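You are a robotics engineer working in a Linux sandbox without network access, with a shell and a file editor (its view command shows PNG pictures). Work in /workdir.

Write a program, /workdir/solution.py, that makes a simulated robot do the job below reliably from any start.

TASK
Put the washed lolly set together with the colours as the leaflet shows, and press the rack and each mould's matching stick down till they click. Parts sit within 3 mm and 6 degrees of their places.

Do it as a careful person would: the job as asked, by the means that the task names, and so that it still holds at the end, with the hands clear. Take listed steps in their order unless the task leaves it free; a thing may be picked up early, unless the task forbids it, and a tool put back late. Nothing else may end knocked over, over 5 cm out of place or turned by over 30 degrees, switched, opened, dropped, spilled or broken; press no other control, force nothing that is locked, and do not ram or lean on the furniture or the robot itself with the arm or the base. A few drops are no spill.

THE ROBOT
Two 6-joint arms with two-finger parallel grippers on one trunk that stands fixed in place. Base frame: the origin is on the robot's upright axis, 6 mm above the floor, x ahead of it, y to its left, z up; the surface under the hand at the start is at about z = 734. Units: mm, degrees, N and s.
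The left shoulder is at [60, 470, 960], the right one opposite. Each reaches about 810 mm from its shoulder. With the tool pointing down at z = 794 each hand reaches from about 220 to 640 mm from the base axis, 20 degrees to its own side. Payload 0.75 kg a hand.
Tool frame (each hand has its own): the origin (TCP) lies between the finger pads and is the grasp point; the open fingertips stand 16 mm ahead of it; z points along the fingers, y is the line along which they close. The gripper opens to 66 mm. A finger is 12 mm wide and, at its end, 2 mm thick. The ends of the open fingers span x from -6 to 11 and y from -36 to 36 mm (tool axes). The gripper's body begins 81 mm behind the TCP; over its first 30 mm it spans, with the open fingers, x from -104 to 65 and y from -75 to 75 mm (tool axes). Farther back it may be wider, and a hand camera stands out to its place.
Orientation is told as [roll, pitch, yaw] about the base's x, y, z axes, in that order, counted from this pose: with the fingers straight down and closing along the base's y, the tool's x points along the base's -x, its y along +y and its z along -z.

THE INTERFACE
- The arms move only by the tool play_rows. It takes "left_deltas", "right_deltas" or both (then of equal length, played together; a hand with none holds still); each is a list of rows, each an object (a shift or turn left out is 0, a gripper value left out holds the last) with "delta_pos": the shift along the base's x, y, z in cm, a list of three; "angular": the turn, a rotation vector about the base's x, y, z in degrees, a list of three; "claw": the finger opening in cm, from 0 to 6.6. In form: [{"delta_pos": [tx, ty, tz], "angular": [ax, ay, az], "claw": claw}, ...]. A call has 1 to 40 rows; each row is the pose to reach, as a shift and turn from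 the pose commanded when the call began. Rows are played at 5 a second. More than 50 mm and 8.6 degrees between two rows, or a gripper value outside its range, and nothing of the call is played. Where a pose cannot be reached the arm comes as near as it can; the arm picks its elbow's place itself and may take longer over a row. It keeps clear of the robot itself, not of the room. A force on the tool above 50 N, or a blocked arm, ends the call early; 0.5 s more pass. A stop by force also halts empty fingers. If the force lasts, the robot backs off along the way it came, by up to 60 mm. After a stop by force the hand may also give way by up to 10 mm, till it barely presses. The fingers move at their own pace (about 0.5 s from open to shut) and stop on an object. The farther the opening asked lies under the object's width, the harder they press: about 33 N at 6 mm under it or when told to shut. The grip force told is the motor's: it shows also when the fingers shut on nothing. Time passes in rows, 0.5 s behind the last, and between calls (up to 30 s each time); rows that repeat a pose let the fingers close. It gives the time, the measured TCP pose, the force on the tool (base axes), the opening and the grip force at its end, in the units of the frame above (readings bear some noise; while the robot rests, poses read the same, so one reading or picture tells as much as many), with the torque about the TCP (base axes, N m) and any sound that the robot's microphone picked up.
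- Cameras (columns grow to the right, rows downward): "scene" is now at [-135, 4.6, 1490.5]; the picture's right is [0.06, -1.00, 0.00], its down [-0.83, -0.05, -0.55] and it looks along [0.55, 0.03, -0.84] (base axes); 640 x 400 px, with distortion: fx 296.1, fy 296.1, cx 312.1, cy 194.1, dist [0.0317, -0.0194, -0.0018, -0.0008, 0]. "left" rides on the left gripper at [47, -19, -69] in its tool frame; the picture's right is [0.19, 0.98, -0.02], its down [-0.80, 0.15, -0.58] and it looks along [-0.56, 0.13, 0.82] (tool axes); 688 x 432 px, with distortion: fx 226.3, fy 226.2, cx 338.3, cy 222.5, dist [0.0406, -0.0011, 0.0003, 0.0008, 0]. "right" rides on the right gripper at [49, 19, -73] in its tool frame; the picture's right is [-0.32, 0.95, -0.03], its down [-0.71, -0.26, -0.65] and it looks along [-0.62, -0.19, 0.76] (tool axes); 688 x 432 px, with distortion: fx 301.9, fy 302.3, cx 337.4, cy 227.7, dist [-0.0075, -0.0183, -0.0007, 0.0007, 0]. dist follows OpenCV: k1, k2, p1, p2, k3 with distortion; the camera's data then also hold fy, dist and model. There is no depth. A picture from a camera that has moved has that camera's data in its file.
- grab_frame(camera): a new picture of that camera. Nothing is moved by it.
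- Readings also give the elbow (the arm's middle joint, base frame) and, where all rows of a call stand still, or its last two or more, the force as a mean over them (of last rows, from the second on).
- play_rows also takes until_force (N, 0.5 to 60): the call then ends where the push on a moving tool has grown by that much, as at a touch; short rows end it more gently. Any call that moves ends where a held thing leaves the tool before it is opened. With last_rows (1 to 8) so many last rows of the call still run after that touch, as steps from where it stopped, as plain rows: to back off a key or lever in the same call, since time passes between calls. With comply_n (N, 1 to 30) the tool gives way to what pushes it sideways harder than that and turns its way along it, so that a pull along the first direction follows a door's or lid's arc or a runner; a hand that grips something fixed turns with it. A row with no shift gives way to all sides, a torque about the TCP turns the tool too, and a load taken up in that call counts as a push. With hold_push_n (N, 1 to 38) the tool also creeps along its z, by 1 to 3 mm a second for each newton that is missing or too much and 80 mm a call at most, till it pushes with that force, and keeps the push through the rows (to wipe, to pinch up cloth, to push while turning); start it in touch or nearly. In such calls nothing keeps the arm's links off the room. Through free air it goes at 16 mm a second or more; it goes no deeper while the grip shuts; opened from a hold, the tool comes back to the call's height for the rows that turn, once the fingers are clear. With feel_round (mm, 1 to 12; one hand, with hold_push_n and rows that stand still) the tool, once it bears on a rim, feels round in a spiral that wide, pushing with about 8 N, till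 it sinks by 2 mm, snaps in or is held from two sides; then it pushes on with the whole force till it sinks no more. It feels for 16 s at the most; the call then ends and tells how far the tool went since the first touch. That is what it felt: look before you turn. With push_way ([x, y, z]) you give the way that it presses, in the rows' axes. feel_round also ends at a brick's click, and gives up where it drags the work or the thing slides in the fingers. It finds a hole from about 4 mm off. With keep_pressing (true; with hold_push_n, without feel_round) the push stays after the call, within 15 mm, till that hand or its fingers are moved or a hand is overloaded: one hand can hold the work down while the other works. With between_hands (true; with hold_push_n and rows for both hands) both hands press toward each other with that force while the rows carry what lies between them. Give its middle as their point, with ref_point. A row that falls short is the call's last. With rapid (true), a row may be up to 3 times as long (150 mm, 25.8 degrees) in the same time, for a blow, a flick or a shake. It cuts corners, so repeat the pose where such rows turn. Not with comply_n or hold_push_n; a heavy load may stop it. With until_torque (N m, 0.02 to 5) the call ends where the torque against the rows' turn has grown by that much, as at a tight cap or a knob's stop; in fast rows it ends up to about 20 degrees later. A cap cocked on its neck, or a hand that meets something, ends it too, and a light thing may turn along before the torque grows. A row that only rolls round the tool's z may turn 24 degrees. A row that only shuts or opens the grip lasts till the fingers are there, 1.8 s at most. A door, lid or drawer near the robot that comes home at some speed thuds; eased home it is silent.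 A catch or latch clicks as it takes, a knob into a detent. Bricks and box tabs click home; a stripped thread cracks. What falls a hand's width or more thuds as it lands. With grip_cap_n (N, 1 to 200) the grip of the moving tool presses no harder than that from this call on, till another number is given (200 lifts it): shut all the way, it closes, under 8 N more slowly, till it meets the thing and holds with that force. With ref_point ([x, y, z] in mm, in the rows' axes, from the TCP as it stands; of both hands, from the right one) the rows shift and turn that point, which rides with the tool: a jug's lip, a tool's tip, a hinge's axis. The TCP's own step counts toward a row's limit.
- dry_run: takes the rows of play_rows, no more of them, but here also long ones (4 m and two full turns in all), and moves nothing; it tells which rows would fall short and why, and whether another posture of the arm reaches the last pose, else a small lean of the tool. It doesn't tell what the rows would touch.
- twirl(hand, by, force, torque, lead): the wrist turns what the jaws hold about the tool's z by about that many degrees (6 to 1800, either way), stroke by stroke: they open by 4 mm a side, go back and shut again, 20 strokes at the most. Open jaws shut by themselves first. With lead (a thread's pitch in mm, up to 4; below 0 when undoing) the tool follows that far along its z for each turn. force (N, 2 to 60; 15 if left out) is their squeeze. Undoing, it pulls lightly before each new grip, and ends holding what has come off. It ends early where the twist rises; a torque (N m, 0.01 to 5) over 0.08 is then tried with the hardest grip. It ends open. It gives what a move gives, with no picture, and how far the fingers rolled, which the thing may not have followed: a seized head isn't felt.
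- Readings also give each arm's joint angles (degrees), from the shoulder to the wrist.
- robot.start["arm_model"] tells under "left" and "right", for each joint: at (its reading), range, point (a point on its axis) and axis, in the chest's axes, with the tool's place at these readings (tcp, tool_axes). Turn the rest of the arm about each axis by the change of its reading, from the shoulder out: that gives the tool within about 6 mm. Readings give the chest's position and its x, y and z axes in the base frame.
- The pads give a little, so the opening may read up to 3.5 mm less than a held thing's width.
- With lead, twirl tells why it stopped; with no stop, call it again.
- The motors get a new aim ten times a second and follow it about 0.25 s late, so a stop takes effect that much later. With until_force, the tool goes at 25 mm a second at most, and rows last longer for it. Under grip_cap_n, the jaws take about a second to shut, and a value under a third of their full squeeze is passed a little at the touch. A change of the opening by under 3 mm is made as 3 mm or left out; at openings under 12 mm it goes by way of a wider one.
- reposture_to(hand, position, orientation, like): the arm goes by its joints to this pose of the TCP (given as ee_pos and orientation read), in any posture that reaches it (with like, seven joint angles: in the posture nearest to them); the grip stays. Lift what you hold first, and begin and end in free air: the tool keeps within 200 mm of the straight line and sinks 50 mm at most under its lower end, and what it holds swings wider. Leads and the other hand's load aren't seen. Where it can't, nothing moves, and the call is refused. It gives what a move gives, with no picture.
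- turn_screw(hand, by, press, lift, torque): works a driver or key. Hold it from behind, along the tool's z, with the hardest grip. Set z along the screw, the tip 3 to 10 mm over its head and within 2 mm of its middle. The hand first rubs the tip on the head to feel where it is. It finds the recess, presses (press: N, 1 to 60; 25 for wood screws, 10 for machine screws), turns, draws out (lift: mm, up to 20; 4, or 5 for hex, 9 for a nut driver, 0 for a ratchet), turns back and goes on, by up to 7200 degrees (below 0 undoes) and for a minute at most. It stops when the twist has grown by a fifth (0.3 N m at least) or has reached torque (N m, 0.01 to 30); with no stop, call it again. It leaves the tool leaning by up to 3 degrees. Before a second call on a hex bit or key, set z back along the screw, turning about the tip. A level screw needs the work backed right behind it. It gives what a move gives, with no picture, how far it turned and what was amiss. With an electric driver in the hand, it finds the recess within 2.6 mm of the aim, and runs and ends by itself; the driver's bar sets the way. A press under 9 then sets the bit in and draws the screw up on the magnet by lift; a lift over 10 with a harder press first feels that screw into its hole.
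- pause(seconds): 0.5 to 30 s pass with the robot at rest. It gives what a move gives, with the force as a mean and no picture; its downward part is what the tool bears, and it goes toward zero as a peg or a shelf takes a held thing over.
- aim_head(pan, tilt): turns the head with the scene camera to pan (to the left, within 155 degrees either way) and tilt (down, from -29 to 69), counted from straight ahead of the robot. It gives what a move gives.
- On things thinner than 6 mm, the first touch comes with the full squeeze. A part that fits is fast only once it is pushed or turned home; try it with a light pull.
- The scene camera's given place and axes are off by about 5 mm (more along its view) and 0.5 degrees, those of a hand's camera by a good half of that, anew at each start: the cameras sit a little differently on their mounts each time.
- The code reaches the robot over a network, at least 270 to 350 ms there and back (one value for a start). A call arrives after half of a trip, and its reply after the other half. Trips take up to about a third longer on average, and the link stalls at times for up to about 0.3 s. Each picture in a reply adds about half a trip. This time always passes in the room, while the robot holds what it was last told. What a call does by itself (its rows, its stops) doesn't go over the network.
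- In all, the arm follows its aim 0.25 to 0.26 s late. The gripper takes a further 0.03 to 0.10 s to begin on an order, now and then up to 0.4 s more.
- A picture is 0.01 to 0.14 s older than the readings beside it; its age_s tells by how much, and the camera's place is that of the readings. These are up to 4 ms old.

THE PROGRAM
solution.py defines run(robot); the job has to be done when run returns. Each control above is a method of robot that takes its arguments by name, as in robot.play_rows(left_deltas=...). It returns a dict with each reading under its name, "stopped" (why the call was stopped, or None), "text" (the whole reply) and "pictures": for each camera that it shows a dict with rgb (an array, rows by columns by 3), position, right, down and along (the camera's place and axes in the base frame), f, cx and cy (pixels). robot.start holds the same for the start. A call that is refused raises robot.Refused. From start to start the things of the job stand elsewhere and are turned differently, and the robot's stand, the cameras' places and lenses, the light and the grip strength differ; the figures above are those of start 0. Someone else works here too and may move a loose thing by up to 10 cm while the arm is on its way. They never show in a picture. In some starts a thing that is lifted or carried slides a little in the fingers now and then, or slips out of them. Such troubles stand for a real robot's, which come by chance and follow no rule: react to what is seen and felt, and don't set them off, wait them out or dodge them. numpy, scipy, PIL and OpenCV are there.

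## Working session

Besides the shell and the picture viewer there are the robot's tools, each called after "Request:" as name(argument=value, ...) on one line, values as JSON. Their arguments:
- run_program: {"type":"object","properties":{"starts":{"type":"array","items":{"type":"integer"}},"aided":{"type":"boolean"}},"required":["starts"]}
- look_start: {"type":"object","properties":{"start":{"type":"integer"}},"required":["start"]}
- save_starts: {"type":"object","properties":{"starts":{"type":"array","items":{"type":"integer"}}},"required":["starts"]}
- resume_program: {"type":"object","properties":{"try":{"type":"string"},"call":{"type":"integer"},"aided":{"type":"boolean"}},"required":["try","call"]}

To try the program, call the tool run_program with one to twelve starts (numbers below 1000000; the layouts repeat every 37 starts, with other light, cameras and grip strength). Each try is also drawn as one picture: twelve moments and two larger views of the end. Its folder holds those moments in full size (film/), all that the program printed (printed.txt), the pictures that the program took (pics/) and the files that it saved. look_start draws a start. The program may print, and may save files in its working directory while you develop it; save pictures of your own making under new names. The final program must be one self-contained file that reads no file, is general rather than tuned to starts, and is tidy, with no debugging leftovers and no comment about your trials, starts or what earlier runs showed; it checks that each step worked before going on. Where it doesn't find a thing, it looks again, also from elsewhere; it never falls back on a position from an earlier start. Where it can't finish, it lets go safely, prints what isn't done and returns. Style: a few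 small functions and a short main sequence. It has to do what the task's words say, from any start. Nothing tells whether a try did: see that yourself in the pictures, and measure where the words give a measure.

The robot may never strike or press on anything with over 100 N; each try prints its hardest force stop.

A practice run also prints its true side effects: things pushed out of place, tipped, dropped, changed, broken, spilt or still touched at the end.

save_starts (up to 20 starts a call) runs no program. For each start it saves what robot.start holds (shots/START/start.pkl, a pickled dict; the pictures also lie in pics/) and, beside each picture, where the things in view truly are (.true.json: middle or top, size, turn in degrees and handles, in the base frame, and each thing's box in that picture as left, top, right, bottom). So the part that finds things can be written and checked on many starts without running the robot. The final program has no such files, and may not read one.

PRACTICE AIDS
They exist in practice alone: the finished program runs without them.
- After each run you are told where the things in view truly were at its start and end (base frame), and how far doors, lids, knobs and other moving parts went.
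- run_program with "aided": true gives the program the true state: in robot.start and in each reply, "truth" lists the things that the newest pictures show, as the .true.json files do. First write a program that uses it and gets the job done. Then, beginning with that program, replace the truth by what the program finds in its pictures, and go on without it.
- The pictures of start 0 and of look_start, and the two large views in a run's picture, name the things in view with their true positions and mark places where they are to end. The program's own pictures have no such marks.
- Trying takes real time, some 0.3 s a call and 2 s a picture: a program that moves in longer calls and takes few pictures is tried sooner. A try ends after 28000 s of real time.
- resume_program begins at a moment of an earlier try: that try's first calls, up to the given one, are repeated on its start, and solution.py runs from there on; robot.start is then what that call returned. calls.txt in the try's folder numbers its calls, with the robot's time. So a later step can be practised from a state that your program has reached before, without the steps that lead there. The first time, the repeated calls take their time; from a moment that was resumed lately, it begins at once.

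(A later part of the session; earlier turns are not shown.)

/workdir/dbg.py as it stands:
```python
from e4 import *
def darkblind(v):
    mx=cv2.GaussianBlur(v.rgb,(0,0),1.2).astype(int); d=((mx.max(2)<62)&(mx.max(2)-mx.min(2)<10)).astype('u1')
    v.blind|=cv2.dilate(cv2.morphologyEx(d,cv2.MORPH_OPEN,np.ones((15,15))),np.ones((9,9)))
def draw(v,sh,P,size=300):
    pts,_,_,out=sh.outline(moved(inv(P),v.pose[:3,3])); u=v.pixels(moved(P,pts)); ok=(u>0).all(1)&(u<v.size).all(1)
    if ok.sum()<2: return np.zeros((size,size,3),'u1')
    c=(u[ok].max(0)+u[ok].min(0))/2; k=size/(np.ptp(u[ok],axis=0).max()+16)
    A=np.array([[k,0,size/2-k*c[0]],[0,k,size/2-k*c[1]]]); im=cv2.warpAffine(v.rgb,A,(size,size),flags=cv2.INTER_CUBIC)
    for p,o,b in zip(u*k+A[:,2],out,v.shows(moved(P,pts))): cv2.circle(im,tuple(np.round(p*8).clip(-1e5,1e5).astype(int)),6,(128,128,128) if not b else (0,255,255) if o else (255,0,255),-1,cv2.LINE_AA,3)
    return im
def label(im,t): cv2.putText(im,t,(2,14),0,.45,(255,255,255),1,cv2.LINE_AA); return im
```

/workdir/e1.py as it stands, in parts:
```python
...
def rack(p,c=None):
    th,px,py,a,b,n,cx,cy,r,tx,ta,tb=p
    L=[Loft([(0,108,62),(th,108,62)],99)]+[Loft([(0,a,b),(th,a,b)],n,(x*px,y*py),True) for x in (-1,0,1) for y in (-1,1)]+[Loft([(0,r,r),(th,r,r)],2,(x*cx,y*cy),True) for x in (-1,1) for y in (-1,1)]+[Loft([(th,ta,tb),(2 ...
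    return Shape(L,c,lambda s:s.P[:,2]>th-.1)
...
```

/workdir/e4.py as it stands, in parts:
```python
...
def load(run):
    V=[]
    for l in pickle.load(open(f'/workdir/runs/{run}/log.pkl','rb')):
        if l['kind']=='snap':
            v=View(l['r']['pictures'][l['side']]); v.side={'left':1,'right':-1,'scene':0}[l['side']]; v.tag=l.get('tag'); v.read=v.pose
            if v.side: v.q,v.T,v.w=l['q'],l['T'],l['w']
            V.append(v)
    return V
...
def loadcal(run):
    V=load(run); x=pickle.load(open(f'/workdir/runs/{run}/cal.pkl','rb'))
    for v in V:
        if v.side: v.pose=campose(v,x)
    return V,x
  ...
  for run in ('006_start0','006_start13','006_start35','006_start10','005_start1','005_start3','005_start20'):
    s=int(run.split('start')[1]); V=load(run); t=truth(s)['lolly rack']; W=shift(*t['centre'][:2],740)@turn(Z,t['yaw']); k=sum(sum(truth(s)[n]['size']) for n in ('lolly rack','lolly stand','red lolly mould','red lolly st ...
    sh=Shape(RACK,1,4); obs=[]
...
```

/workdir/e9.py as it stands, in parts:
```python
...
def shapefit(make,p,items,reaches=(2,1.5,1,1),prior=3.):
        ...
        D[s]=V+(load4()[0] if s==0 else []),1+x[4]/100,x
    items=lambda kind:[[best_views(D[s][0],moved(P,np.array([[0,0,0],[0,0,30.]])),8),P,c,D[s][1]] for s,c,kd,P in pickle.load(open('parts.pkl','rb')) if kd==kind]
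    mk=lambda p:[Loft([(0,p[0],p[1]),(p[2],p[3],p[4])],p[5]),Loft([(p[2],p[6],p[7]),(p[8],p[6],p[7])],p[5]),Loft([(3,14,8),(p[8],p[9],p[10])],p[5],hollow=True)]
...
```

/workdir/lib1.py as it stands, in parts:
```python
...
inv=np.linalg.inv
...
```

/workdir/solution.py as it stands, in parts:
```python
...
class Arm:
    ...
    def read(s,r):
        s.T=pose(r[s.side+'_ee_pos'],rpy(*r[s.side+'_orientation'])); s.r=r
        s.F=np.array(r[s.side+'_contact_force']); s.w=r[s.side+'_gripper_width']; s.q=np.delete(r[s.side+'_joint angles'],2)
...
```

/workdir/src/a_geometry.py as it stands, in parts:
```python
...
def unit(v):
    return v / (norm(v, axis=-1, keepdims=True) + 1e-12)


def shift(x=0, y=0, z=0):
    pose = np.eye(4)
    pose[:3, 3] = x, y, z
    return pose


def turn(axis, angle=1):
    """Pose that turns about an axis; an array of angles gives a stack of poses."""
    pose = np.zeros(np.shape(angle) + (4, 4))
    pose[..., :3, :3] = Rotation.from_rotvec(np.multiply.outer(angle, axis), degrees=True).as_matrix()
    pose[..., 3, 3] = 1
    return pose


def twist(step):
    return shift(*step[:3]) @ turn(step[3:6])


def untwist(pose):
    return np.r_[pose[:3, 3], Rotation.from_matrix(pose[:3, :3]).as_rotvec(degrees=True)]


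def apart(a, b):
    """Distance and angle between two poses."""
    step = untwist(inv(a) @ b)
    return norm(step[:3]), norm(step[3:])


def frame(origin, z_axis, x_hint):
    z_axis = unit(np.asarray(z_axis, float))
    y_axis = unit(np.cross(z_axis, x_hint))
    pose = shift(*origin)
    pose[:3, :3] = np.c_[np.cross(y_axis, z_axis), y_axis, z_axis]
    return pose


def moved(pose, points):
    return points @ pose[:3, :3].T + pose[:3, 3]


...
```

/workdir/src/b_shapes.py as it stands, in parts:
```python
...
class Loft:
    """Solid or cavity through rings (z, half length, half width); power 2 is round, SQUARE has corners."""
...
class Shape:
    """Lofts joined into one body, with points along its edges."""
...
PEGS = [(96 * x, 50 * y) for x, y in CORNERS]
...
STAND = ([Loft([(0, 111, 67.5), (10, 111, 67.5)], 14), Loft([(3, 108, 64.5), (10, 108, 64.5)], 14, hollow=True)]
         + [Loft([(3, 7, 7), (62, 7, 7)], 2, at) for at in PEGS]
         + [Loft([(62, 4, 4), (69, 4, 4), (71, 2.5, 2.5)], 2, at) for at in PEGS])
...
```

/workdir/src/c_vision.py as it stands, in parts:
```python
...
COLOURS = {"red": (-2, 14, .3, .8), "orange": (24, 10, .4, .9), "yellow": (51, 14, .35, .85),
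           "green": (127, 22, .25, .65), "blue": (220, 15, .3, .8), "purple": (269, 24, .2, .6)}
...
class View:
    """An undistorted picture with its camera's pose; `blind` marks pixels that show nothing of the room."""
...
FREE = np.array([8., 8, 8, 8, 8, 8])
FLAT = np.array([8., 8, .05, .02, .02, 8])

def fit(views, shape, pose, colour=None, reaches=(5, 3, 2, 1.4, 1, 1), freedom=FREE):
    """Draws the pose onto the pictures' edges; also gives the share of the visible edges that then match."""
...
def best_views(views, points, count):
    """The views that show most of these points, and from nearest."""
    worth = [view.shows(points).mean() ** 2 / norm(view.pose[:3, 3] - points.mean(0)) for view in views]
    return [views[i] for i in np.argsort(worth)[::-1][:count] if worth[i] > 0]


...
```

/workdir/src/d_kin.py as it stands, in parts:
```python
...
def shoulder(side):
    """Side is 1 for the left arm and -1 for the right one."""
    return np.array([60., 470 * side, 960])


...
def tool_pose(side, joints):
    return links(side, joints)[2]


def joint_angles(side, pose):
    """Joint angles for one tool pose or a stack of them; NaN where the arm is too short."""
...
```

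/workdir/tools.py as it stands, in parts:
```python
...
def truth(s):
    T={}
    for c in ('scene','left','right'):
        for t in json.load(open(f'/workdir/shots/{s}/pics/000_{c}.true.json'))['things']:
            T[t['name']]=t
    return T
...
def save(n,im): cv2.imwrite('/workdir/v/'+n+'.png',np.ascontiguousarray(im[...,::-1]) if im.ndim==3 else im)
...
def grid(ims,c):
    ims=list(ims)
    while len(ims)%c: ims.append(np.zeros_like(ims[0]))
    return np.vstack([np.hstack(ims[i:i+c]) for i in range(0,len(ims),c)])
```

View /workdir/v/stand.png

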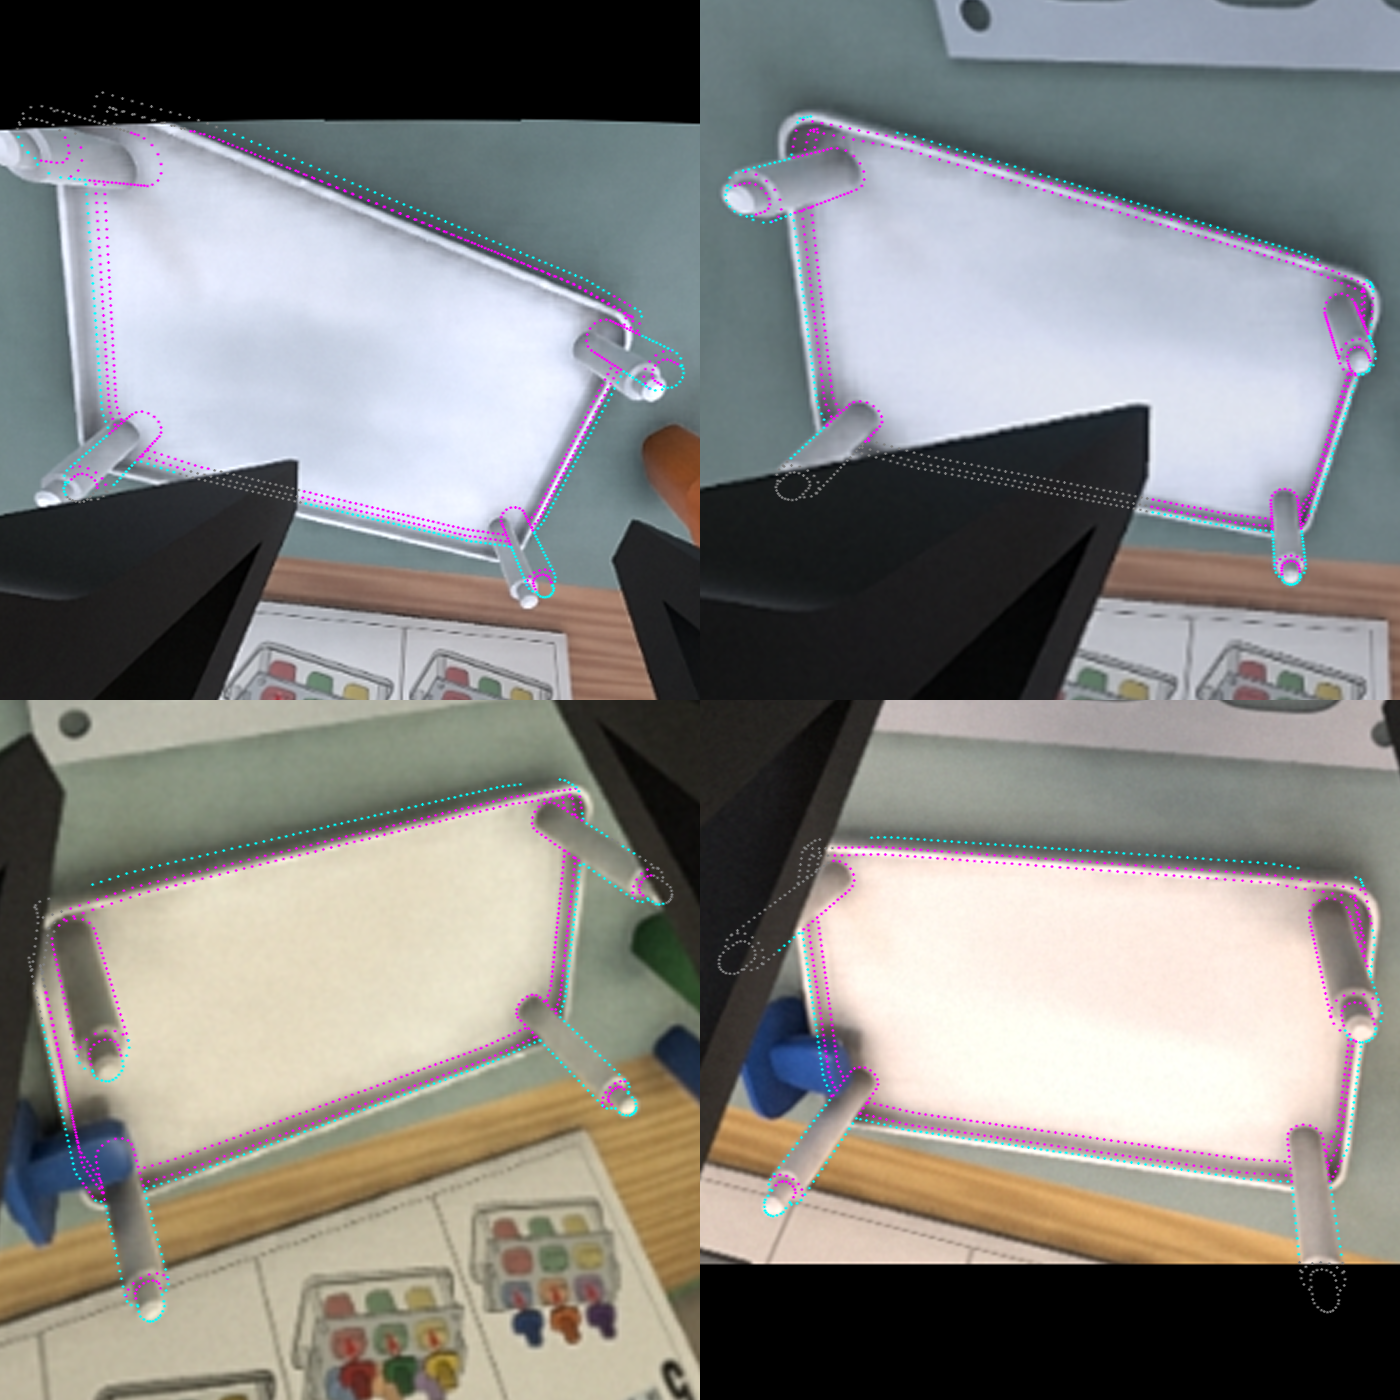

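```bash
cd /workdir && cat > e10.py <<'E'
from e9 import *
mk=lambda p:([Loft([(0, p[0],p[1]), (p[2], p[0],p[1])], 60), Loft([(p[3], p[0]-p[4], p[1]-p[4]), (p[2], p[0]-p[4], p[1]-p[4])], 60, hollow=True)]
         + [Loft([(p[3], p[5],p[5]), (p[6], p[5],p[5])], 2, (a*p[7],b*p[8])) for a,b in CORNERS]
         + [Loft([(p[6], p[9],p[9]), (p[10]-2.5, p[9],p[9]), (p[10], p[11],p[11])], 2, (a*p[7],b*p[8])) for a,b in CORNERS])
p=[112,67,14,3,2.5,6.5,62,96,50,4,71,2.5]
items=[]
for s in (0,13,35,10):
    V,x=loadcal(f'006_start{s}'); V=[v for v in V if v.tag in('rack','survey')]; k=1+x[4]/100
    for v in V: darkblind(v)
    t=truth(s)['lolly stand']; off=moved(turn(Z,truth(s)['lolly rack']['yaw']),x[:3]); sh=Shape(mk(p),k)
    P=shift(*off)@shift(*t['centre'][:2],740)@turn(Z,t['yaw']); B=best_views(V,moved(P,sh.core),12); P2,sc=fit(B,sh,P,None,freedom=FLAT); print(sc,untwist(inv(P)@P2),np.array(t['size'])/k)
    items.append([B,P2,None,k])
p=shapefit(mk,p,items,(3,2,2,1.5,1,1))
save('stand',grid([draw(it[0][1],Shape(mk(p),it[3]),it[1],600) for it in items],2))
E
time python e10.py
```

```text
0.7569219705142035 [-0.81 -0.06 -0.01  0.02  0.01 -0.11] [221.9  134.58  70.88]
0.7220372836218375 [ 1.04  0.21  0.01  0.03 -0.    0.25] [222.12 134.59  70.59]
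0.7687239944521498 [ 0.81  0.08 -0.    0.02 -0.01  0.33] [222.94 135.26  70.89]
0.7757192174913694 [ 0.85  0.26 -0.01  0.02  0.01 -0.79] [221.74 134.36  70.47]
[110.98  67.44  17.51   8.45   2.69   6.51  64.33  96.09  50.01   3.79  73.78   3.97] 0.402 
sd [0.01 0.01 0.04 0.04 0.01 0.01 0.04 0.01 0.01 0.01 0.04 0.01]
real	0m15.184s
user	0m17.997s
sys	0m0.528s
```

View /workdir/v/stand.png

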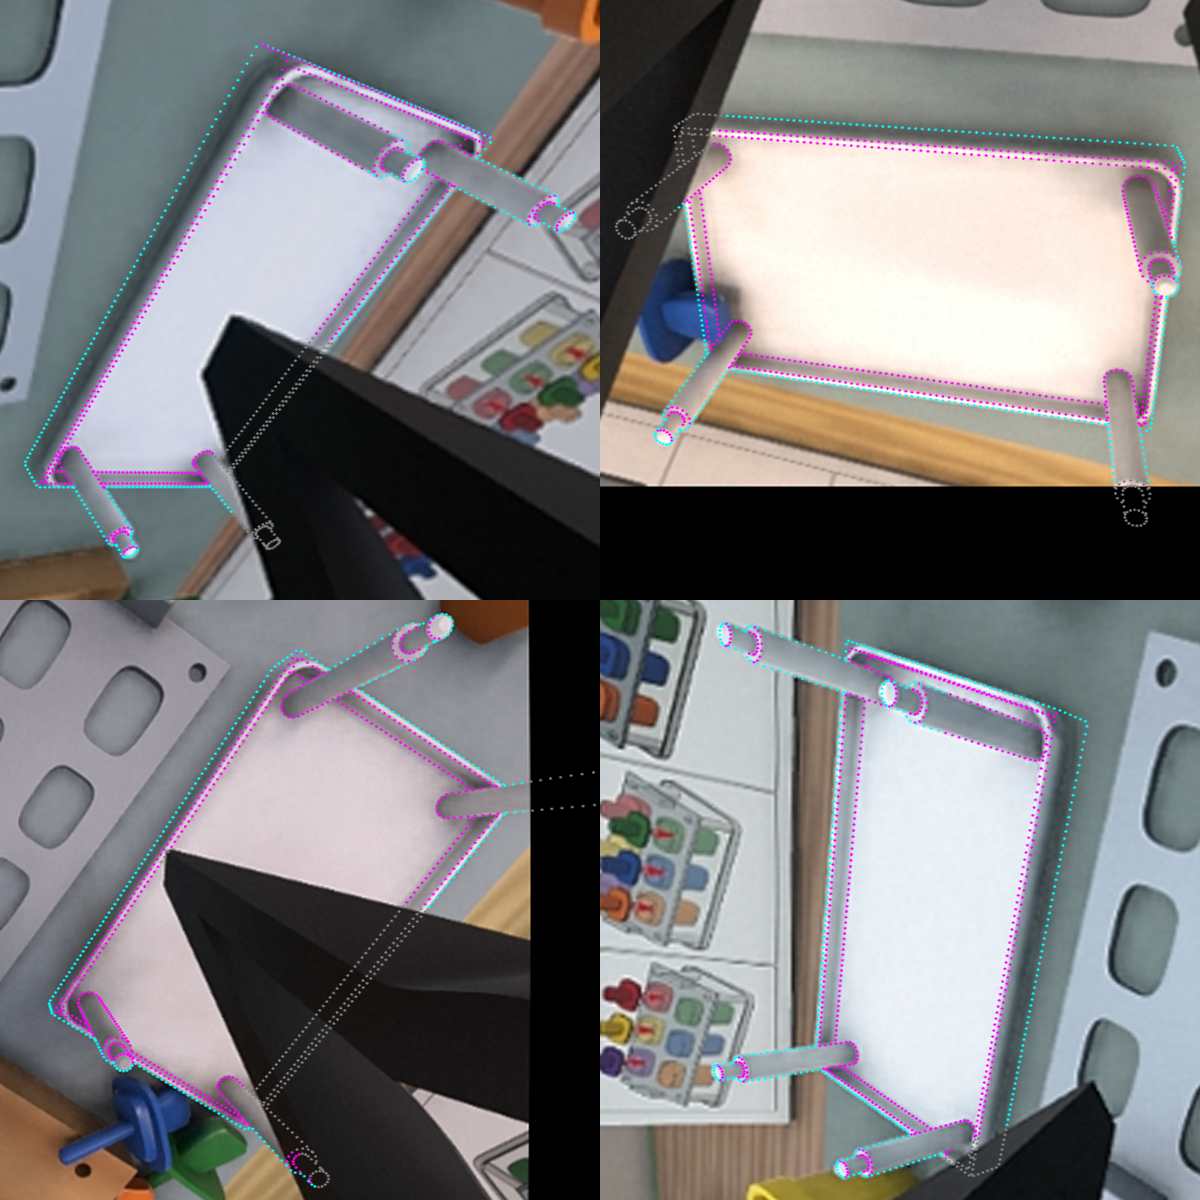

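```bash
cd /workdir && python - <<'E'
s=open('src/b_shapes.py').read()
i=s.index('STAND = ')
s=s[:i]+'''STAND = ([Loft([(0, 111, 67.4), (14.4, 111, 67.4)], Loft.SQUARE),
          Loft([(5.3, 108.3, 64.7), (14.4, 108.3, 64.7)], Loft.SQUARE, hollow=True)]
         + [Loft([(5.3, 6.5, 6.5), (61.2, 6.5, 6.5)], 2, at) for at in PEGS]
         + [Loft([(61.2, 3.8, 3.8), (70.7, 3.8, 3.8)], 2, at) for at in PEGS])
MOULD = [Loft([(0, 17.2, 11.3), (56.7, 20.9, 14.1)], 3.7), Loft([(56.7, 23.4, 17), (69.7, 23.4, 17)], 3.7),
         Loft([(3, 14, 8), (69.7, 19.4, 13)], 3.7, hollow=True)]
STICK = [Loft([(-51.7, 2.9, 2.9), (-50.2, 3.9, 3.9), (-5.9, 3.9, 3.9)]),
         Loft([(-5.9, 16.4, 10.4), (-3.4, 18.3, 11.9), (0, 18.3, 11.9)], 3.6),
         Loft([(0, 23.8, 17.5), (4, 23.8, 17.5)], 3.6),
         Loft([(4, 9, 5.9), (22, 11.7, 5.9), (30, 11.9, 6), (35.8, 9, 4.5)], 3.7)]
'''
open('src/b_shapes.py','w').write(s)
s=open('src/c_vision.py').read().replace('FLAT = np.array([8., 8, .05, .02, .02, 8])','FLAT = np.array([8, 8, 1e-4, 1e-4, 1e-4, 8])')
open('src/c_vision.py','w').write(s)
E
cat > src/e_arm.py <<'E'


class Arm:
    """One arm. Its readings are off by constant errors, and its joints trail their aim by the friction's play."""

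    def __init__(self, robot, name):
        self.robot, self.name, self.side = robot, name, 1 if name == "left" else -1
        self.errors = np.zeros((3, 6))  # of the joints, of the camera's mount, of the arm's foot
        self.trail = np.array([[-.35, -1.3, -.2, .1, -.7, -.6], [.1, 1.1, 1.5, .5, .2, -.05]])  # going up, going down
        self.note(robot.start)
        self.aim, self.claw = self.read, self.width

    def note(self, reply):
        self.read = shift(*reply[self.name + "_ee_pos"])
        self.read[:3, :3] = Rotation.from_euler("xyz", reply[self.name + "_orientation"], True).as_matrix() * (-1, 1, -1)
        self.width, self.force = reply[self.name + "_gripper_width"], np.array(reply[self.name + "_contact_force"])
        self.reply = reply

    def foot(self):
        return shift(*shoulder(self.side)) @ twist(self.errors[2]) @ shift(*-shoulder(self.side))

    def joints_for(self, pose):
        return joint_angles(self.side, inv(self.foot()) @ pose) - self.errors[0]

    def pose_for(self, joints):
        return self.foot() @ tool_pose(self.side, joints + self.errors[0])

    @property
    def joints(self):
        return joint_angles(self.side, self.read)

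    @property
    def pose(self):
        return self.pose_for(self.joints)

    def play(self, aims, **options):
        for first in range(0, len(aims), 40):
            part = aims[first:first + 40]
            rows = [{"delta_pos": list((aim - self.aim)[:3, 3] / 10), "angular": list(untwist(aim @ inv(self.aim))[3:]),
                     "claw": self.claw / 10} for aim in part]
            self.note(self.robot.play_rows(**{self.name + "_deltas": rows}, **options))
            self.aim = part[-1]

    def follow(self, path, rest=1):
        """Moves through these joint angles, aiming beyond them by what each joint trails."""
        before = self.joints
        trail, aims = before - joint_angles(self.side, self.aim), []
        for step, joints in zip(np.diff([before, *path], axis=0), path):
            trail = np.where(step > .02, self.trail[0], np.where(step < -.02, self.trail[1], trail))
            aims.append(joints - trail)
        self.play(tool_pose(self.side, aims + aims[-1:] * rest))
        went, trail = self.joints - before, self.joints - aims[-1]
        asked = path[-1] - ([before, *path])[-2]
        self.trail[0] = np.where(asked > .02, trail, self.trail[0])
        self.trail[1] = np.where(asked < -.02, trail, self.trail[1])

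    def swing(self, joints):
        start = self.joints
        poses = tool_pose(self.side, np.linspace(start, joints, 21))
        rows = int(20 * np.max([np.divide(apart(a, b), (24, 4.2)) for a, b in zip(poses, poses[1:])])) + 2
        self.follow(start + np.outer(eased(rows), joints - start))

    def slide(self, goal, pace=12):
        start = self.pose
        step = untwist(inv(start) @ goal)
        rows = int(max(norm(step[:3]), 4 * norm(step[3:])) / pace) + 1
        self.follow(self.joints_for(np.array([start @ twist(step * share) for share in eased(rows)])))

    def settle(self, goal, within=.4):
        for _ in range(8):
            distance, angle = apart(self.pose, goal)
            print('   settle', untwist(inv(goal) @ self.pose), self.joints - self.joints_for(goal), self.trail.ravel())
            if distance < within and angle < within:
                break
            self.follow([self.joints_for(goal)])

    def grip(self, claw):
        self.claw = claw
        self.play([self.aim] * 2)


def eased(rows):
    return (1 - np.cos(np.arange(1, rows + 1) / rows * np.pi)) / 2
E
cat > x0.py <<'E'

import pickle
def setup(robot):
    s=CAL[tuple(robot.start['left_ee_pos'])]; x=np.array(s['x'])
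    L,R=Arm(robot,'left'),Arm(robot,'right'); L.errors=x[5:23].reshape(3,6); R.errors=x[23:41].reshape(3,6)
    for A in (L,R):
        c=robot.start['pictures'][A.name]; A.eye=inv(A.read)@frame(c['position'],c['along'],c['right'])
        A.note(robot.reposture_to(hand=A.name,position=[350,330*A.side,1000],orientation=[0,0,0])); A.aim=frame([350,330*A.side,1000],-Z,-X)
    return L,R,1+x[4]/100,{k:np.array(v) for k,v in s['P'].items()}
def snap(A):
    v=View(A.robot.grab_frame(camera=A.name)['pictures'][A.name]); print('  moved since',apart(v.pose,A.read@A.eye)); v.pose=A.pose_for(joint_angles(A.side,v.pose@inv(A.eye)))@A.eye@twist(A.errors[1])
    mx=cv2.GaussianBlur(v.rgb,(0,0),1.2).astype(int); d=((mx.max(2)<62)&(mx.max(2)-mx.min(2)<10)).astype('u1')
    v.blind|=cv2.dilate(cv2.morphologyEx(d,cv2.MORPH_OPEN,np.ones((15,15))),np.ones((9,9)))
    return v
def go(A,T):
    q=A.joints_for(T); assert ((q>JOINT_LOW)&(q<JOINT_HIGH)).all(),q
    A.swing(q)
def look(A,pt,d,dist=220):
    T=frame([0,0,0],d,-Z)@turn(Y,20); T[:3,3]=pt-unit(np.array(d,float))*dist-T[:3,:3]@A.eye[:3,3]; go(A,T); return snap(A)
def say(A,t=''): print(t,A.name,'t',A.reply['t'],'pos',A.pose[:3,3],'aim-read',(A.aim-A.read)[:3,3],'F',A.force,'w',A.width,A.reply[A.name+'_grip_force'])
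E
cat > mkcal.py <<'E'
from dbg import *
CAL={}
for s in (0,13,35,10):
    V,x=loadcal(f'006_start{s}'); V=[v for v in V if v.tag in('rack','survey')]; k=1+x[4]/100; T=truth(s); P={}
    for v in V: darkblind(v)
    t=T['lolly rack']; P['rack']=shift(*t['centre'][:2],740)@turn(Z,t['yaw'])@shift(*x[:3])@turn(Z,x[3]); off=moved(turn(Z,t['yaw']),x[:3])
    for n,sh,c in [('lolly stand',Shape(STAND,k,4),None)]+[(c+' lolly mould',Shape(MOULD,k),c) for c in COLOURS]:
        t=T[n]; Q=shift(*off)@shift(*t['centre'][:2],740)@turn(Z,t['yaw']); Q,sc=fit(best_views(V,moved(Q,sh.core),10),sh,Q,c,freedom=FLAT); P[n.replace('lolly ','')]=Q; print(s,n,round(sc,2),Q[:3,3].round(),t['yaw'],end='; ')
    for s2,c,kd,Q in pickle.load(open('parts.pkl','rb')):
        if s2==s and kd=='stick':
            sh=Shape(STICK,k); P[c+' stick'],sc=fit(best_views(V,moved(Q,sh.core),8),sh,Q,c)
            if s==0: print('\n',c,round(sc,2),Q[:3,3].round(),Q[:3,2],Q[:3,0],end='')
    print('rack',P['rack'][:3,3],T['lolly rack']['yaw'])
    CAL[tuple(start(s)['left_ee_pos'])]=dict(x=x.round(4).tolist(),P={n:Q.round(6).tolist() for n,Q in P.items()})
open('cal.py','w').write('\nCAL='+repr(CAL)+'\n')
E
python mkcal.py | head -8
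```

```text
0 lolly stand 0.9 [542. 105. 734.] -96.0; 0 red lolly mould 0.84 [465. 345. 734.] -12.0; 0 orange lolly mould 0.84 [546. 270. 734.] -140.0; 0 yellow lolly mould 0.95 [305. 301. 734.] -173.0; 0 green lolly mould 0.8 [650. 434. 734.] -172.0; 0 blue lolly mould 0.87 [627. 352. 734.] -94.0; 0 purple lolly mould 0.8 [401. 324. 734.] -59.0; 
 red 0.81 [528. -90. 789.] [ 0.01 -0.    1.  ] [ 0.61  0.8  -0.  ]
 orange 0.84 [ 472. -182.  775.] [-0.15  0.63  0.77] [-0.97 -0.23 -0.01]
 yellow 0.89 [ 314. -112.  752.] [ 0.59 -0.71 -0.38] [ 0.76  0.65 -0.02]
 blue 0.8 [ 334. -178.  751.] [-0.77  0.54 -0.35] [-0.58 -0.81  0.03]
 purple 0.74 [ 599. -191.  752.] [-0.48  0.87 -0.09] [-0.88 -0.47  0.11]rack [366.66 151.38 733.95] 99.0
13 lolly stand 0.84 [546.  47. 738.] -93.0; 13 red lolly mould 0.83 [506. 316. 738.] 7.0; 13 orange lolly mould 0.9 [449. 246. 738.] 12.0; 13 yellow lolly mould 0.76 [587. 305. 738.] 132.0; 13 green lolly mould 0.69 [591. 230. 738.] -96.0; 13 blue lolly mould 0.66 [684. 252. 738.] 33.0; 13 purple lolly mould 0.71 [383. 296. 738.] 37.0; rack [366.22  69.56 738.36] -95.0
35 lolly stand 0.86 [561. -25. 744.] -102.0; 35 red lolly mould 0.88 [404. 314. 744.] 21.0; 35 orange lolly mould 0.84 [601. 163. 744.] -17.0; 35 yellow lolly mould 0.87 [479. 169. 744.] -55.0; 35 green lolly mould 0.66 [594. 237. 744.] 89.0; 35 blue lolly mould 0.75 [679. 177. 744.] 157.0; 35 purple lolly mould 0.9 [441. 234. 744.] -166.0; rack [394.08  -0.72 744.02] -105.0
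```

```bash
cd /workdir && cat > x1.py <<'E'
def run(robot):
    L,R,k,P=setup(robot); rack=P['rack']; stand=P['stand']@turn(Z,180); sh=Shape(RACK,k,4)
    G=frame([0,0,3],[-np.sin(np.radians(20)),0,-np.cos(np.radians(20))],X)@shift(z=-16)
    L.claw=50; go(L,shift(z=60)@rack@G); say(L); L.slide(shift(z=10)@rack@G); L.settle(shift(z=10)@rack@G); say(L)
    L.slide(rack@G,4); L.settle(rack@G); say(L); L.grip(0); say(L,'shut'); H=inv(L.pose)@rack
    v=look(R,rack[:3,3]+[0,0,50],[.3,1,-.9],300); print('seen',untwist(inv(rack)@fit([v],sh,rack)[0]))
    L.slide(shift(z=95)@rack@G); say(L,'lifted'); v=snap(R); Q,sc=fit([v],sh,L.pose@H,None,(8,8,5,3,2,1,1)); print('held',untwist(inv(L.pose@H)@Q),sc); H=inv(L.pose)@Q
    L.slide(stand@shift(z=90)@inv(H)); L.settle(stand@shift(z=74*k)@inv(H)); say(L)
    v=look(R,stand[:3,3]+[0,0,60],[.7,1,-.9],280); Q,sc=fit([v],sh,L.pose@H); print('held',untwist(inv(L.pose@H)@Q),sc)
    v=snap(L); Q,sc=fit([v],sh,L.pose@H); print('held own',untwist(inv(L.pose@H)@Q),sc)
    for z in (68,61,55,50,45,40):
        L.slide(stand@shift(z=z*k)@inv(H),4); say(L,z); print(untwist(inv(stand)@L.pose@H))
        if z in (61,40): snap(R)
    L.slide(stand@shift(z=63*k)@inv(H)); L.grip(45); L.slide(shift(z=60)@L.pose); v=snap(R); Q,sc=fit([v],sh,stand@shift(z=65*k)); print('end',untwist(inv(stand)@Q),sc)
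E
cat > b.sh <<'E'
cat src/*.py cal.py x0.py $1 dev.py > solution.py
E
sh b.sh x1.py
```

```text
(no output)
```

Request:
run_program(starts=[0], aided=true)

```text
start 0: the program ran to its end; ended at 77 s after 50 calls; force stops 0; side effects: lo rack was dropped, not set down; picture: runs/007_start0/film.png
truly, at the start (base frame, mm): lolly stand middle [547.0, 101.0, 768.0], turned -96.0 degrees; yellow lolly mould middle [311.0, 298.0, 768.0], turned -173.0 degrees; green lolly mould middle [656.0, 429.0, 767.0], turned -172.0 degrees; red lolly mould middle [471.0, 340.0, 768.0], turned -12.0 degrees; purple lolly mould middle [407.0, 320.0, 768.0], turned -59.0 degrees; orange lolly mould middle [551.0, 265.0, 768.0], turned -140.0 degrees; blue lolly mould middle [632.0, 346.0, 768.0], turned -94.0 degrees; lolly rack middle [372.0, 148.0, 746.0], turned 99.0 degrees; yellow lolly stick middle [312.0, -110.0, 754.0], turned 40.0 degrees; green lolly stick middle [596.0, -132.0, 754.0], turned -38.0 degrees; red lolly stick middle [532.0, -94.0, 780.0], turned 54.0 degrees; purple lolly stick middle [605.0, -203.0, 752.0], turned -153.0 degrees; orange lolly stick middle [476.0, -191.0, 768.0], turned 13.0 degrees; blue lolly stick middle [343.0, -186.0, 754.0], turned -125.0 degrees; pump collar middle [400.0, 431.0, 750.0], turned 91.0 degrees; pump barrel middle [567.0, 517.0, 789.0], turned -117.0 degrees
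truly, at the end (base frame, mm): lolly stand middle [547.0, 101.0, 768.0], turned -96.0 degrees; yellow lolly mould middle [311.0, 298.0, 768.0], turned -173.0 degrees; green lolly mould middle [656.0, 429.0, 767.0], turned -172.0 degrees; red lolly mould middle [471.0, 340.0, 768.0], turned -12.0 degrees; purple lolly mould middle [407.0, 320.0, 768.0], turned -59.0 degrees; orange lolly mould middle [551.0, 265.0, 768.0], turned -140.0 degrees; blue lolly mould middle [632.0, 346.0, 768.0], turned -94.0 degrees; lolly rack middle [367.0, 152.0, 746.0], turned 99.0 degrees; yellow lolly stick middle [312.0, -110.0, 754.0], turned 40.0 degrees; green lolly stick middle [596.0, -132.0, 754.0], turned -38.0 degrees; red lolly stick middle [532.0, -94.0, 780.0], turned 54.0 degrees; purple lolly stick middle [605.0, -203.0, 752.0], turned -153.0 degrees; orange lolly stick middle [476.0, -191.0, 768.0], turned 13.0 degrees; blue lolly stick middle [343.0, -186.0, 754.0], turned -125.0 degrees; stick block middle [460.0, -134.0, 748.0], turned -89.0 degrees; lolly set leaflet middle [772.0, 46.0, 867.0], turned -91.0 degrees
real 44 cpu 1 ['end [ 1.14 -0.99 61.75 -0.77  0.04 -0.16] 0.4532258064516129', '']
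```

```bash
cd /workdir && cat $(ls -d runs/* | tail -1)/log.txt
```

```text
 left t 9.3 pos [361.42 159.17 800.4 ] aim-read [-0.5  -0.99  0.92] F [1.3 0.2 4.5] w 50.0 0.1
   settle [ 1.28  0.27  0.58 -0.09 -0.25  0.38] [-0.17  0.04  0.33  0.96 -0.42 -1.5 ] [-0.21  0.29  0.13  0.76 -0.7  -0.6   0.1   1.1   1.5   0.5   0.18 -1.2 ]
   settle [-0.67  0.07 -0.15 -0.01  0.09  0.18] [ 0.08  0.01 -0.16 -0.42  0.13  0.32] [-0.13  0.29  0.13  0.76 -0.57 -0.28  0.1   1.11  1.34  0.08  0.18 -1.2 ]
   settle [ 1.73 -0.21  0.82 -0.19  0.27 -0.28] [ 0.06  0.06  0.21 -0.47 -0.32  0.7 ] [-0.13  0.29  0.35  0.29 -0.57 -0.28  0.16  1.11  1.34  0.08 -0.13 -0.5 ]
   settle [-1.54  1.45 -0.86  0.01 -0.1  -0.01] [-0.09  0.   -0.38 -0.18  0.32  0.17] [-0.13  0.29  0.35  0.11 -0.25 -0.28  0.07  1.11  0.96  0.08 -0.13 -0.33]
   settle [-1.82  0.87 -0.43  0.07 -0.43  0.09] [-0.11  0.02 -0.2   0.81  0.1  -0.89] [-0.24  0.29  0.14  0.92 -0.25 -0.28  0.07  1.11  0.96  0.08 -0.03 -1.21]
   settle [-0.24 -0.28  0.22  0.07 -0.13  0.09] [-0.01  0.03  0.03  0.41 -0.03 -0.48] [-0.25  0.29  0.17  0.92 -0.25 -0.76  0.07  1.13  0.96  0.49 -0.05 -1.21]
   settle [-1.71  0.3  -0.17 -0.1  -0.01 -0.01] [ 0.15  0.02 -0.27 -0.4   0.07  0.57] [-0.25  0.29  0.17  0.92 -0.18 -0.19  0.07  1.15  0.68  0.09 -0.05 -1.21]
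   settle [ 0.59 -0.02  0.31 -0.16  0.29 -0.2 ] [ 0.12  0.02  0.   -0.78 -0.1   1.  ] [-0.25  0.29  0.17  0.14 -0.18 -0.19  0.18  1.15  0.68  0.09 -0.16 -0.21]
 left t 21.2 pos [366.34 157.89 761.4 ] aim-read [ 3.84 -2.98 10.19] F [ 1.6 -2.6 -1.4] w 50.0 0.0
   settle [ 0.02 -0.4  -1.42  0.36  0.01 -0.07] [-0.15 -0.18 -0.03  0.04  0.57 -0.05] [-0.25  0.11  0.17 -0.57 -0.26 -0.19  0.16  1.19  0.65  0.09  0.42  0.41]
   settle [-0.02  0.86 -0.26 -0.15 -0.   -0.35] [-0.05 -0.02 -0.04 -0.17 -0.08  0.47] [-0.3   0.09  0.13 -0.57 -0.26  0.28  0.16  1.19  0.65 -0.08  0.34  0.41]
   settle [-1.49 -0.38 -0.12  0.07 -0.32 -0.06] [ 0.05 -0.02 -0.04  0.71 -0.   -0.53] [-0.25  0.07  0.1   0.14 -0.27  0.28  0.16  1.19  0.65 -0.08  0.34 -0.12]
   settle [-1.41 -0.29  0.17  0.09 -0.32  0.22] [ 0.03  0.04 -0.07  0.76 -0.   -0.87] [-0.25  0.07  0.03  0.14 -0.27 -0.59  0.19  1.19  0.65  0.67  0.34 -0.12]
   settle [-0.52 -0.26 -0.18 -0.05  0.21 -0.08] [ 0.16 -0.03 -0.13 -0.78  0.11  0.98] [-0.25  0.07 -0.11  0.14 -0.27  0.38  0.35  1.16  0.65 -0.11  0.34 -0.12]
   settle [-0.17  1.09 -0.42 -0.16  0.11 -0.35] [-0.03 -0.02 -0.15 -0.58  0.03  0.9 ] [-0.25  0.05 -0.26 -0.44 -0.27  0.38  0.33  1.16  0.65 -0.11  0.37  0.78]
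   settle [-0.58  0.85 -0.26 -0.18 -0.1   0.3 ] [-0.02 -0.02 -0.05  0.   -0.14 -0.3 ] [-0.27  0.05 -0.31 -0.44 -0.27  0.38  0.33  1.16  0.65 -0.11  0.24  0.48]
   settle [-0.46  0.53 -0.31 -0.09 -0.21  0.03] [-0.06 -0.04  0.03  0.43 -0.12 -0.48] [-0.27  0.01 -0.28 -0.44 -0.39 -0.1   0.33  1.16  0.65 -0.11  0.24  0.48]
 left t 33.0 pos [366.16 155.75 752.41] aim-read [ 0.52 -3.51  2.22] F [-1.7  6.1  7.8] w 50.0 0.1
shut left t 34.5 pos [365.79 155.3  752.4 ] aim-read [ 0.82 -3.11  2.22] F [-3.9  4.3  5.9] w 27.7 32.9
  moved since (np.float64(0.5820793181050149), np.float64(0.12580773966665781))
seen [-0.84  0.1  -0.29  0.08 -0.05 -0.44]
   [25 t43.2] stopped in row 9 (left hand): the held thing left the tool; the commanded pose is now the measured one ['stopped in row 9 (left hand): the held thing left the tool; the commanded pose is now the measured one']
lifted left t 43.2 pos [362.62 158.41 837.41] aim-read [ 4.76 -5.74 20.72] F [ 1.9 -1.8  1. ] w 0.0 22.2
  moved since (np.float64(0.5820793181049317), np.float64(0.13021907784720158))
held [ 0.51  5.6   4.72  3.12 -0.21 -0.03] 0.3622222222222222
   settle [ 5.77 -3.98 -5.1   1.13  1.75 -0.22] [-0.13 -0.6   0.22 -1.51  1.99  0.85] [-0.29  0.82 -0.28 -0.44 -0.53 -0.54  0.21  2.26  1.88 -1.03  0.24  0.49]
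   settle [-0.06  0.82  0.74 -0.32  0.49  0.31] [ 0.19  0.16 -0.29 -0.68 -0.1   0.2 ] [-0.11  0.98 -0.28 -1.11 -0.53 -0.54  0.21  2.26  1.59 -1.03  0.14  0.69]
   settle [ 4.67 -7.24  6.8   1.45  0.5  -0.25] [ 0.05  0.14  1.24  0.15  0.23 -0.2 ] [-0.11  0.98  0.96 -0.96 -0.3  -0.54  0.26  2.4   1.59 -1.03  0.14  0.49]
   settle [ 0.83 -0.9   2.86 -0.01 -0.06 -0.86] [ 0.04  0.05  0.51  0.15 -0.57  0.65] [-0.11  0.98  0.96 -0.96 -0.3   0.12  0.3   2.45  2.1  -0.88 -0.43  0.49]
   settle [-1.5   2.98 -1.99 -0.57 -0.09 -0.1 ] [ 0.    0.08 -0.63 -0.19 -0.06  0.35] [-0.11  0.98  0.96 -0.96 -0.36  0.12  0.3   2.53  1.47 -1.06 -0.43  0.84]
   settle [ 0.23  1.71 -0.29 -0.25 -0.02  0.38] [-0.07  0.15 -0.33 -0.08 -0.05 -0.35] [-0.11  0.98  0.63 -1.04 -0.41  0.12  0.3   2.68  1.47 -1.06 -0.43  0.49]
   settle [ 0.65 -0.85  0.76  0.26  0.19  0.22] [ 0.02  0.11 -0.09 -0.12  0.27 -0.15] [-0.08  0.98  0.55 -1.16 -0.14 -0.04  0.3   2.8   1.47 -1.06 -0.43  0.49]
   settle [ 2.35 -2.32  2.15  0.67  0.21 -0.22] [-0.07  0.16  0.2   0.06  0.39  0.02] [-0.08  0.98  0.74 -1.1  -0.14 -0.02  0.23  2.96  1.47 -1.06 -0.04  0.49]
 left t 58.2 pos [546.48 107.17 820.34] aim-read [ 8.77 -8.6  41.59] F [-0.1  0.1 -0.8] w 0.0 22.7
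  moved since (np.float64(0.5436518574520233), np.float64(0.08394008338598129))
held [-2.69  1.27  0.58  0.67  1.36 -0.09] 0.4100418410041841
  moved since (np.float64(0.32068142723356485), np.float64(0.05472640366482356))
held own [-0.53 -1.8  -1.13  2.61 -0.28 -1.  ] 0.23444976076555024
68 left t 63.3 pos [548.61 108.15 811.71] aim-read [ 3.82 -3.97 18.76] F [-3.4  1.   3.7] w 0.0 22.6
[ 0.3  -2.06 63.77  0.06 -0.09  0.12]
61 left t 64.8 pos [545.71 109.37 803.65] aim-read [ 6.33 -7.99 37.61] F [13.4 -7.5 -1.6] w 0.0 22.4
[ 1.2   1.03 55.73  0.28  0.04 -0.15]
  moved since (np.float64(0.5436518574520233), np.float64(0.08394008338598129))
55 left t 66.7 pos [547.79 107.66 804.98] aim-read [ 5.76 -8.62 22.71] F [-12.9   7.8   1.8] w 0.0 22.8
[-0.37 -1.34 57.04 -0.18  0.35  0.04]
50 left t 68.4 pos [546.18 107.66 795.52] aim-read [ 3.41 -6.57 19.24] F [-1.9  2.9  2.5] w 0.0 22.4
[-0.43  0.31 47.57  0.07 -0.14  0.08]
45 left t 69.6 pos [545.57 109.23 790.09] aim-read [ 6.5  -4.98 20.91] F [-10.1   5.5   3.4] w 0.0 22.3
[ 1.13  1.2  42.16  0.45 -0.34 -0.08]
40 left t 70.8 pos [548.84 107.1  788.53] aim-read [ 4.3 -4.1 19.3] F [ 4.9 -3.1  1.6] w 0.0 22.4
[-0.8  -2.59 40.54 -0.66  0.12  0.41]
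  moved since (np.float64(0.4587211465817917), np.float64(0.08333554056909348))
  moved since (np.float64(0.4587211465817917), np.float64(0.08333554056909348))
end [ 1.14 -0.99 61.75 -0.77  0.04 -0.16] 0.4532258064516129
```

```bash
cd /workdir && cat > x2.py <<'E'
def run(robot):
    L,R,k,P=setup(robot); D=[]
    for pos,d in (([400,60,900],[0,-.3,-1]),([330,330,880],[0,0,-1])):
        q0=joint_angles(1,frame(pos,d,[-.3,1,0])); qa=joint_angles(1,L.aim)
        L.play(tool_pose(1,qa+np.outer(eased(24),q0-qa)))
        def rec(c): D.append(np.r_[L.reply['t'],c,L.joints-q0,L.force])
        rec(0)
        for i in range(4): L.play([L.aim]); rec(0)
        for c in (1,2,2.2,2.4,2.5,2.2,2,1.8,1.6,1.4,1.2,1,.8,.6,.4,.2,0,-.2,-.4,-1,-.5,0,.5,1,1.5,2):
            L.play([tool_pose(1,q0+c*np.array([1,-1,1,1,1,1]))]); rec(c)
            if c in (1,2,-1) and pos[0]==400:
                for i in range(2): L.play([L.aim]); rec(c)
    np.save('D.npy',D)
E
sh b.sh x2.py
```

```text
(no output)
```

Request:
run_program(starts=[0], aided=true)

```text
start 0: the program ran to its end; ended at 94 s after 78 calls; force stops 0; side effects: none; picture: runs/008_start0/film.png
truly, at the start (base frame, mm): lolly stand middle [547.0, 101.0, 768.0], turned -96.0 degrees; yellow lolly mould middle [311.0, 298.0, 768.0], turned -173.0 degrees; green lolly mould middle [656.0, 429.0, 767.0], turned -172.0 degrees; red lolly mould middle [471.0, 340.0, 768.0], turned -12.0 degrees; purple lolly mould middle [407.0, 320.0, 768.0], turned -59.0 degrees; orange lolly mould middle [551.0, 265.0, 768.0], turned -140.0 degrees; blue lolly mould middle [632.0, 346.0, 768.0], turned -94.0 degrees; lolly rack middle [372.0, 148.0, 746.0], turned 99.0 degrees; yellow lolly stick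 middle [312.0, -110.0, 754.0], turned 40.0 degrees; green lolly stick middle [596.0, -132.0, 754.0], turned -38.0 degrees; red lolly stick middle [532.0, -94.0, 780.0], turned 54.0 degrees; purple lolly stick middle [605.0, -203.0, 752.0], turned -153.0 degrees; orange lolly stick middle [476.0, -191.0, 768.0], turned 13.0 degrees; blue lolly stick middle [343.0, -186.0, 754.0], turned -125.0 degrees; pump collar middle [400.0, 431.0, 750.0], turned 91.0 degrees; pump barrel middle [567.0, 517.0, 789.0], turned -117.0 degrees
truly, at the end (base frame, mm): lolly stand middle [547.0, 101.0, 768.0], turned -96.0 degrees; yellow lolly mould middle [311.0, 298.0, 768.0], turned -173.0 degrees; green lolly mould middle [656.0, 429.0, 767.0], turned -172.0 degrees; red lolly mould middle [471.0, 340.0, 768.0], turned -12.0 degrees; purple lolly mould middle [407.0, 320.0, 768.0], turned -59.0 degrees; orange lolly mould middle [551.0, 265.0, 768.0], turned -140.0 degrees; blue lolly mould middle [632.0, 346.0, 768.0], turned -94.0 degrees; lolly rack middle [372.0, 148.0, 746.0], turned 99.0 degrees; yellow lolly stick middle [312.0, -110.0, 754.0], turned 40.0 degrees; green lolly stick middle [596.0, -132.0, 754.0], turned -38.0 degrees; red lolly stick middle [532.0, -94.0, 780.0], turned 54.0 degrees; purple lolly stick middle [605.0, -203.0, 752.0], turned -153.0 degrees; orange lolly stick middle [476.0, -191.0, 768.0], turned 13.0 degrees; blue lolly stick middle [343.0, -186.0, 754.0], turned -125.0 degrees; pump collar middle [400.0, 431.0, 750.0], turned 91.0 degrees; green pump head middle [310.0, 550.0, 744.0], turned -112.0 degrees
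real 42 cpu 0 ['']
```

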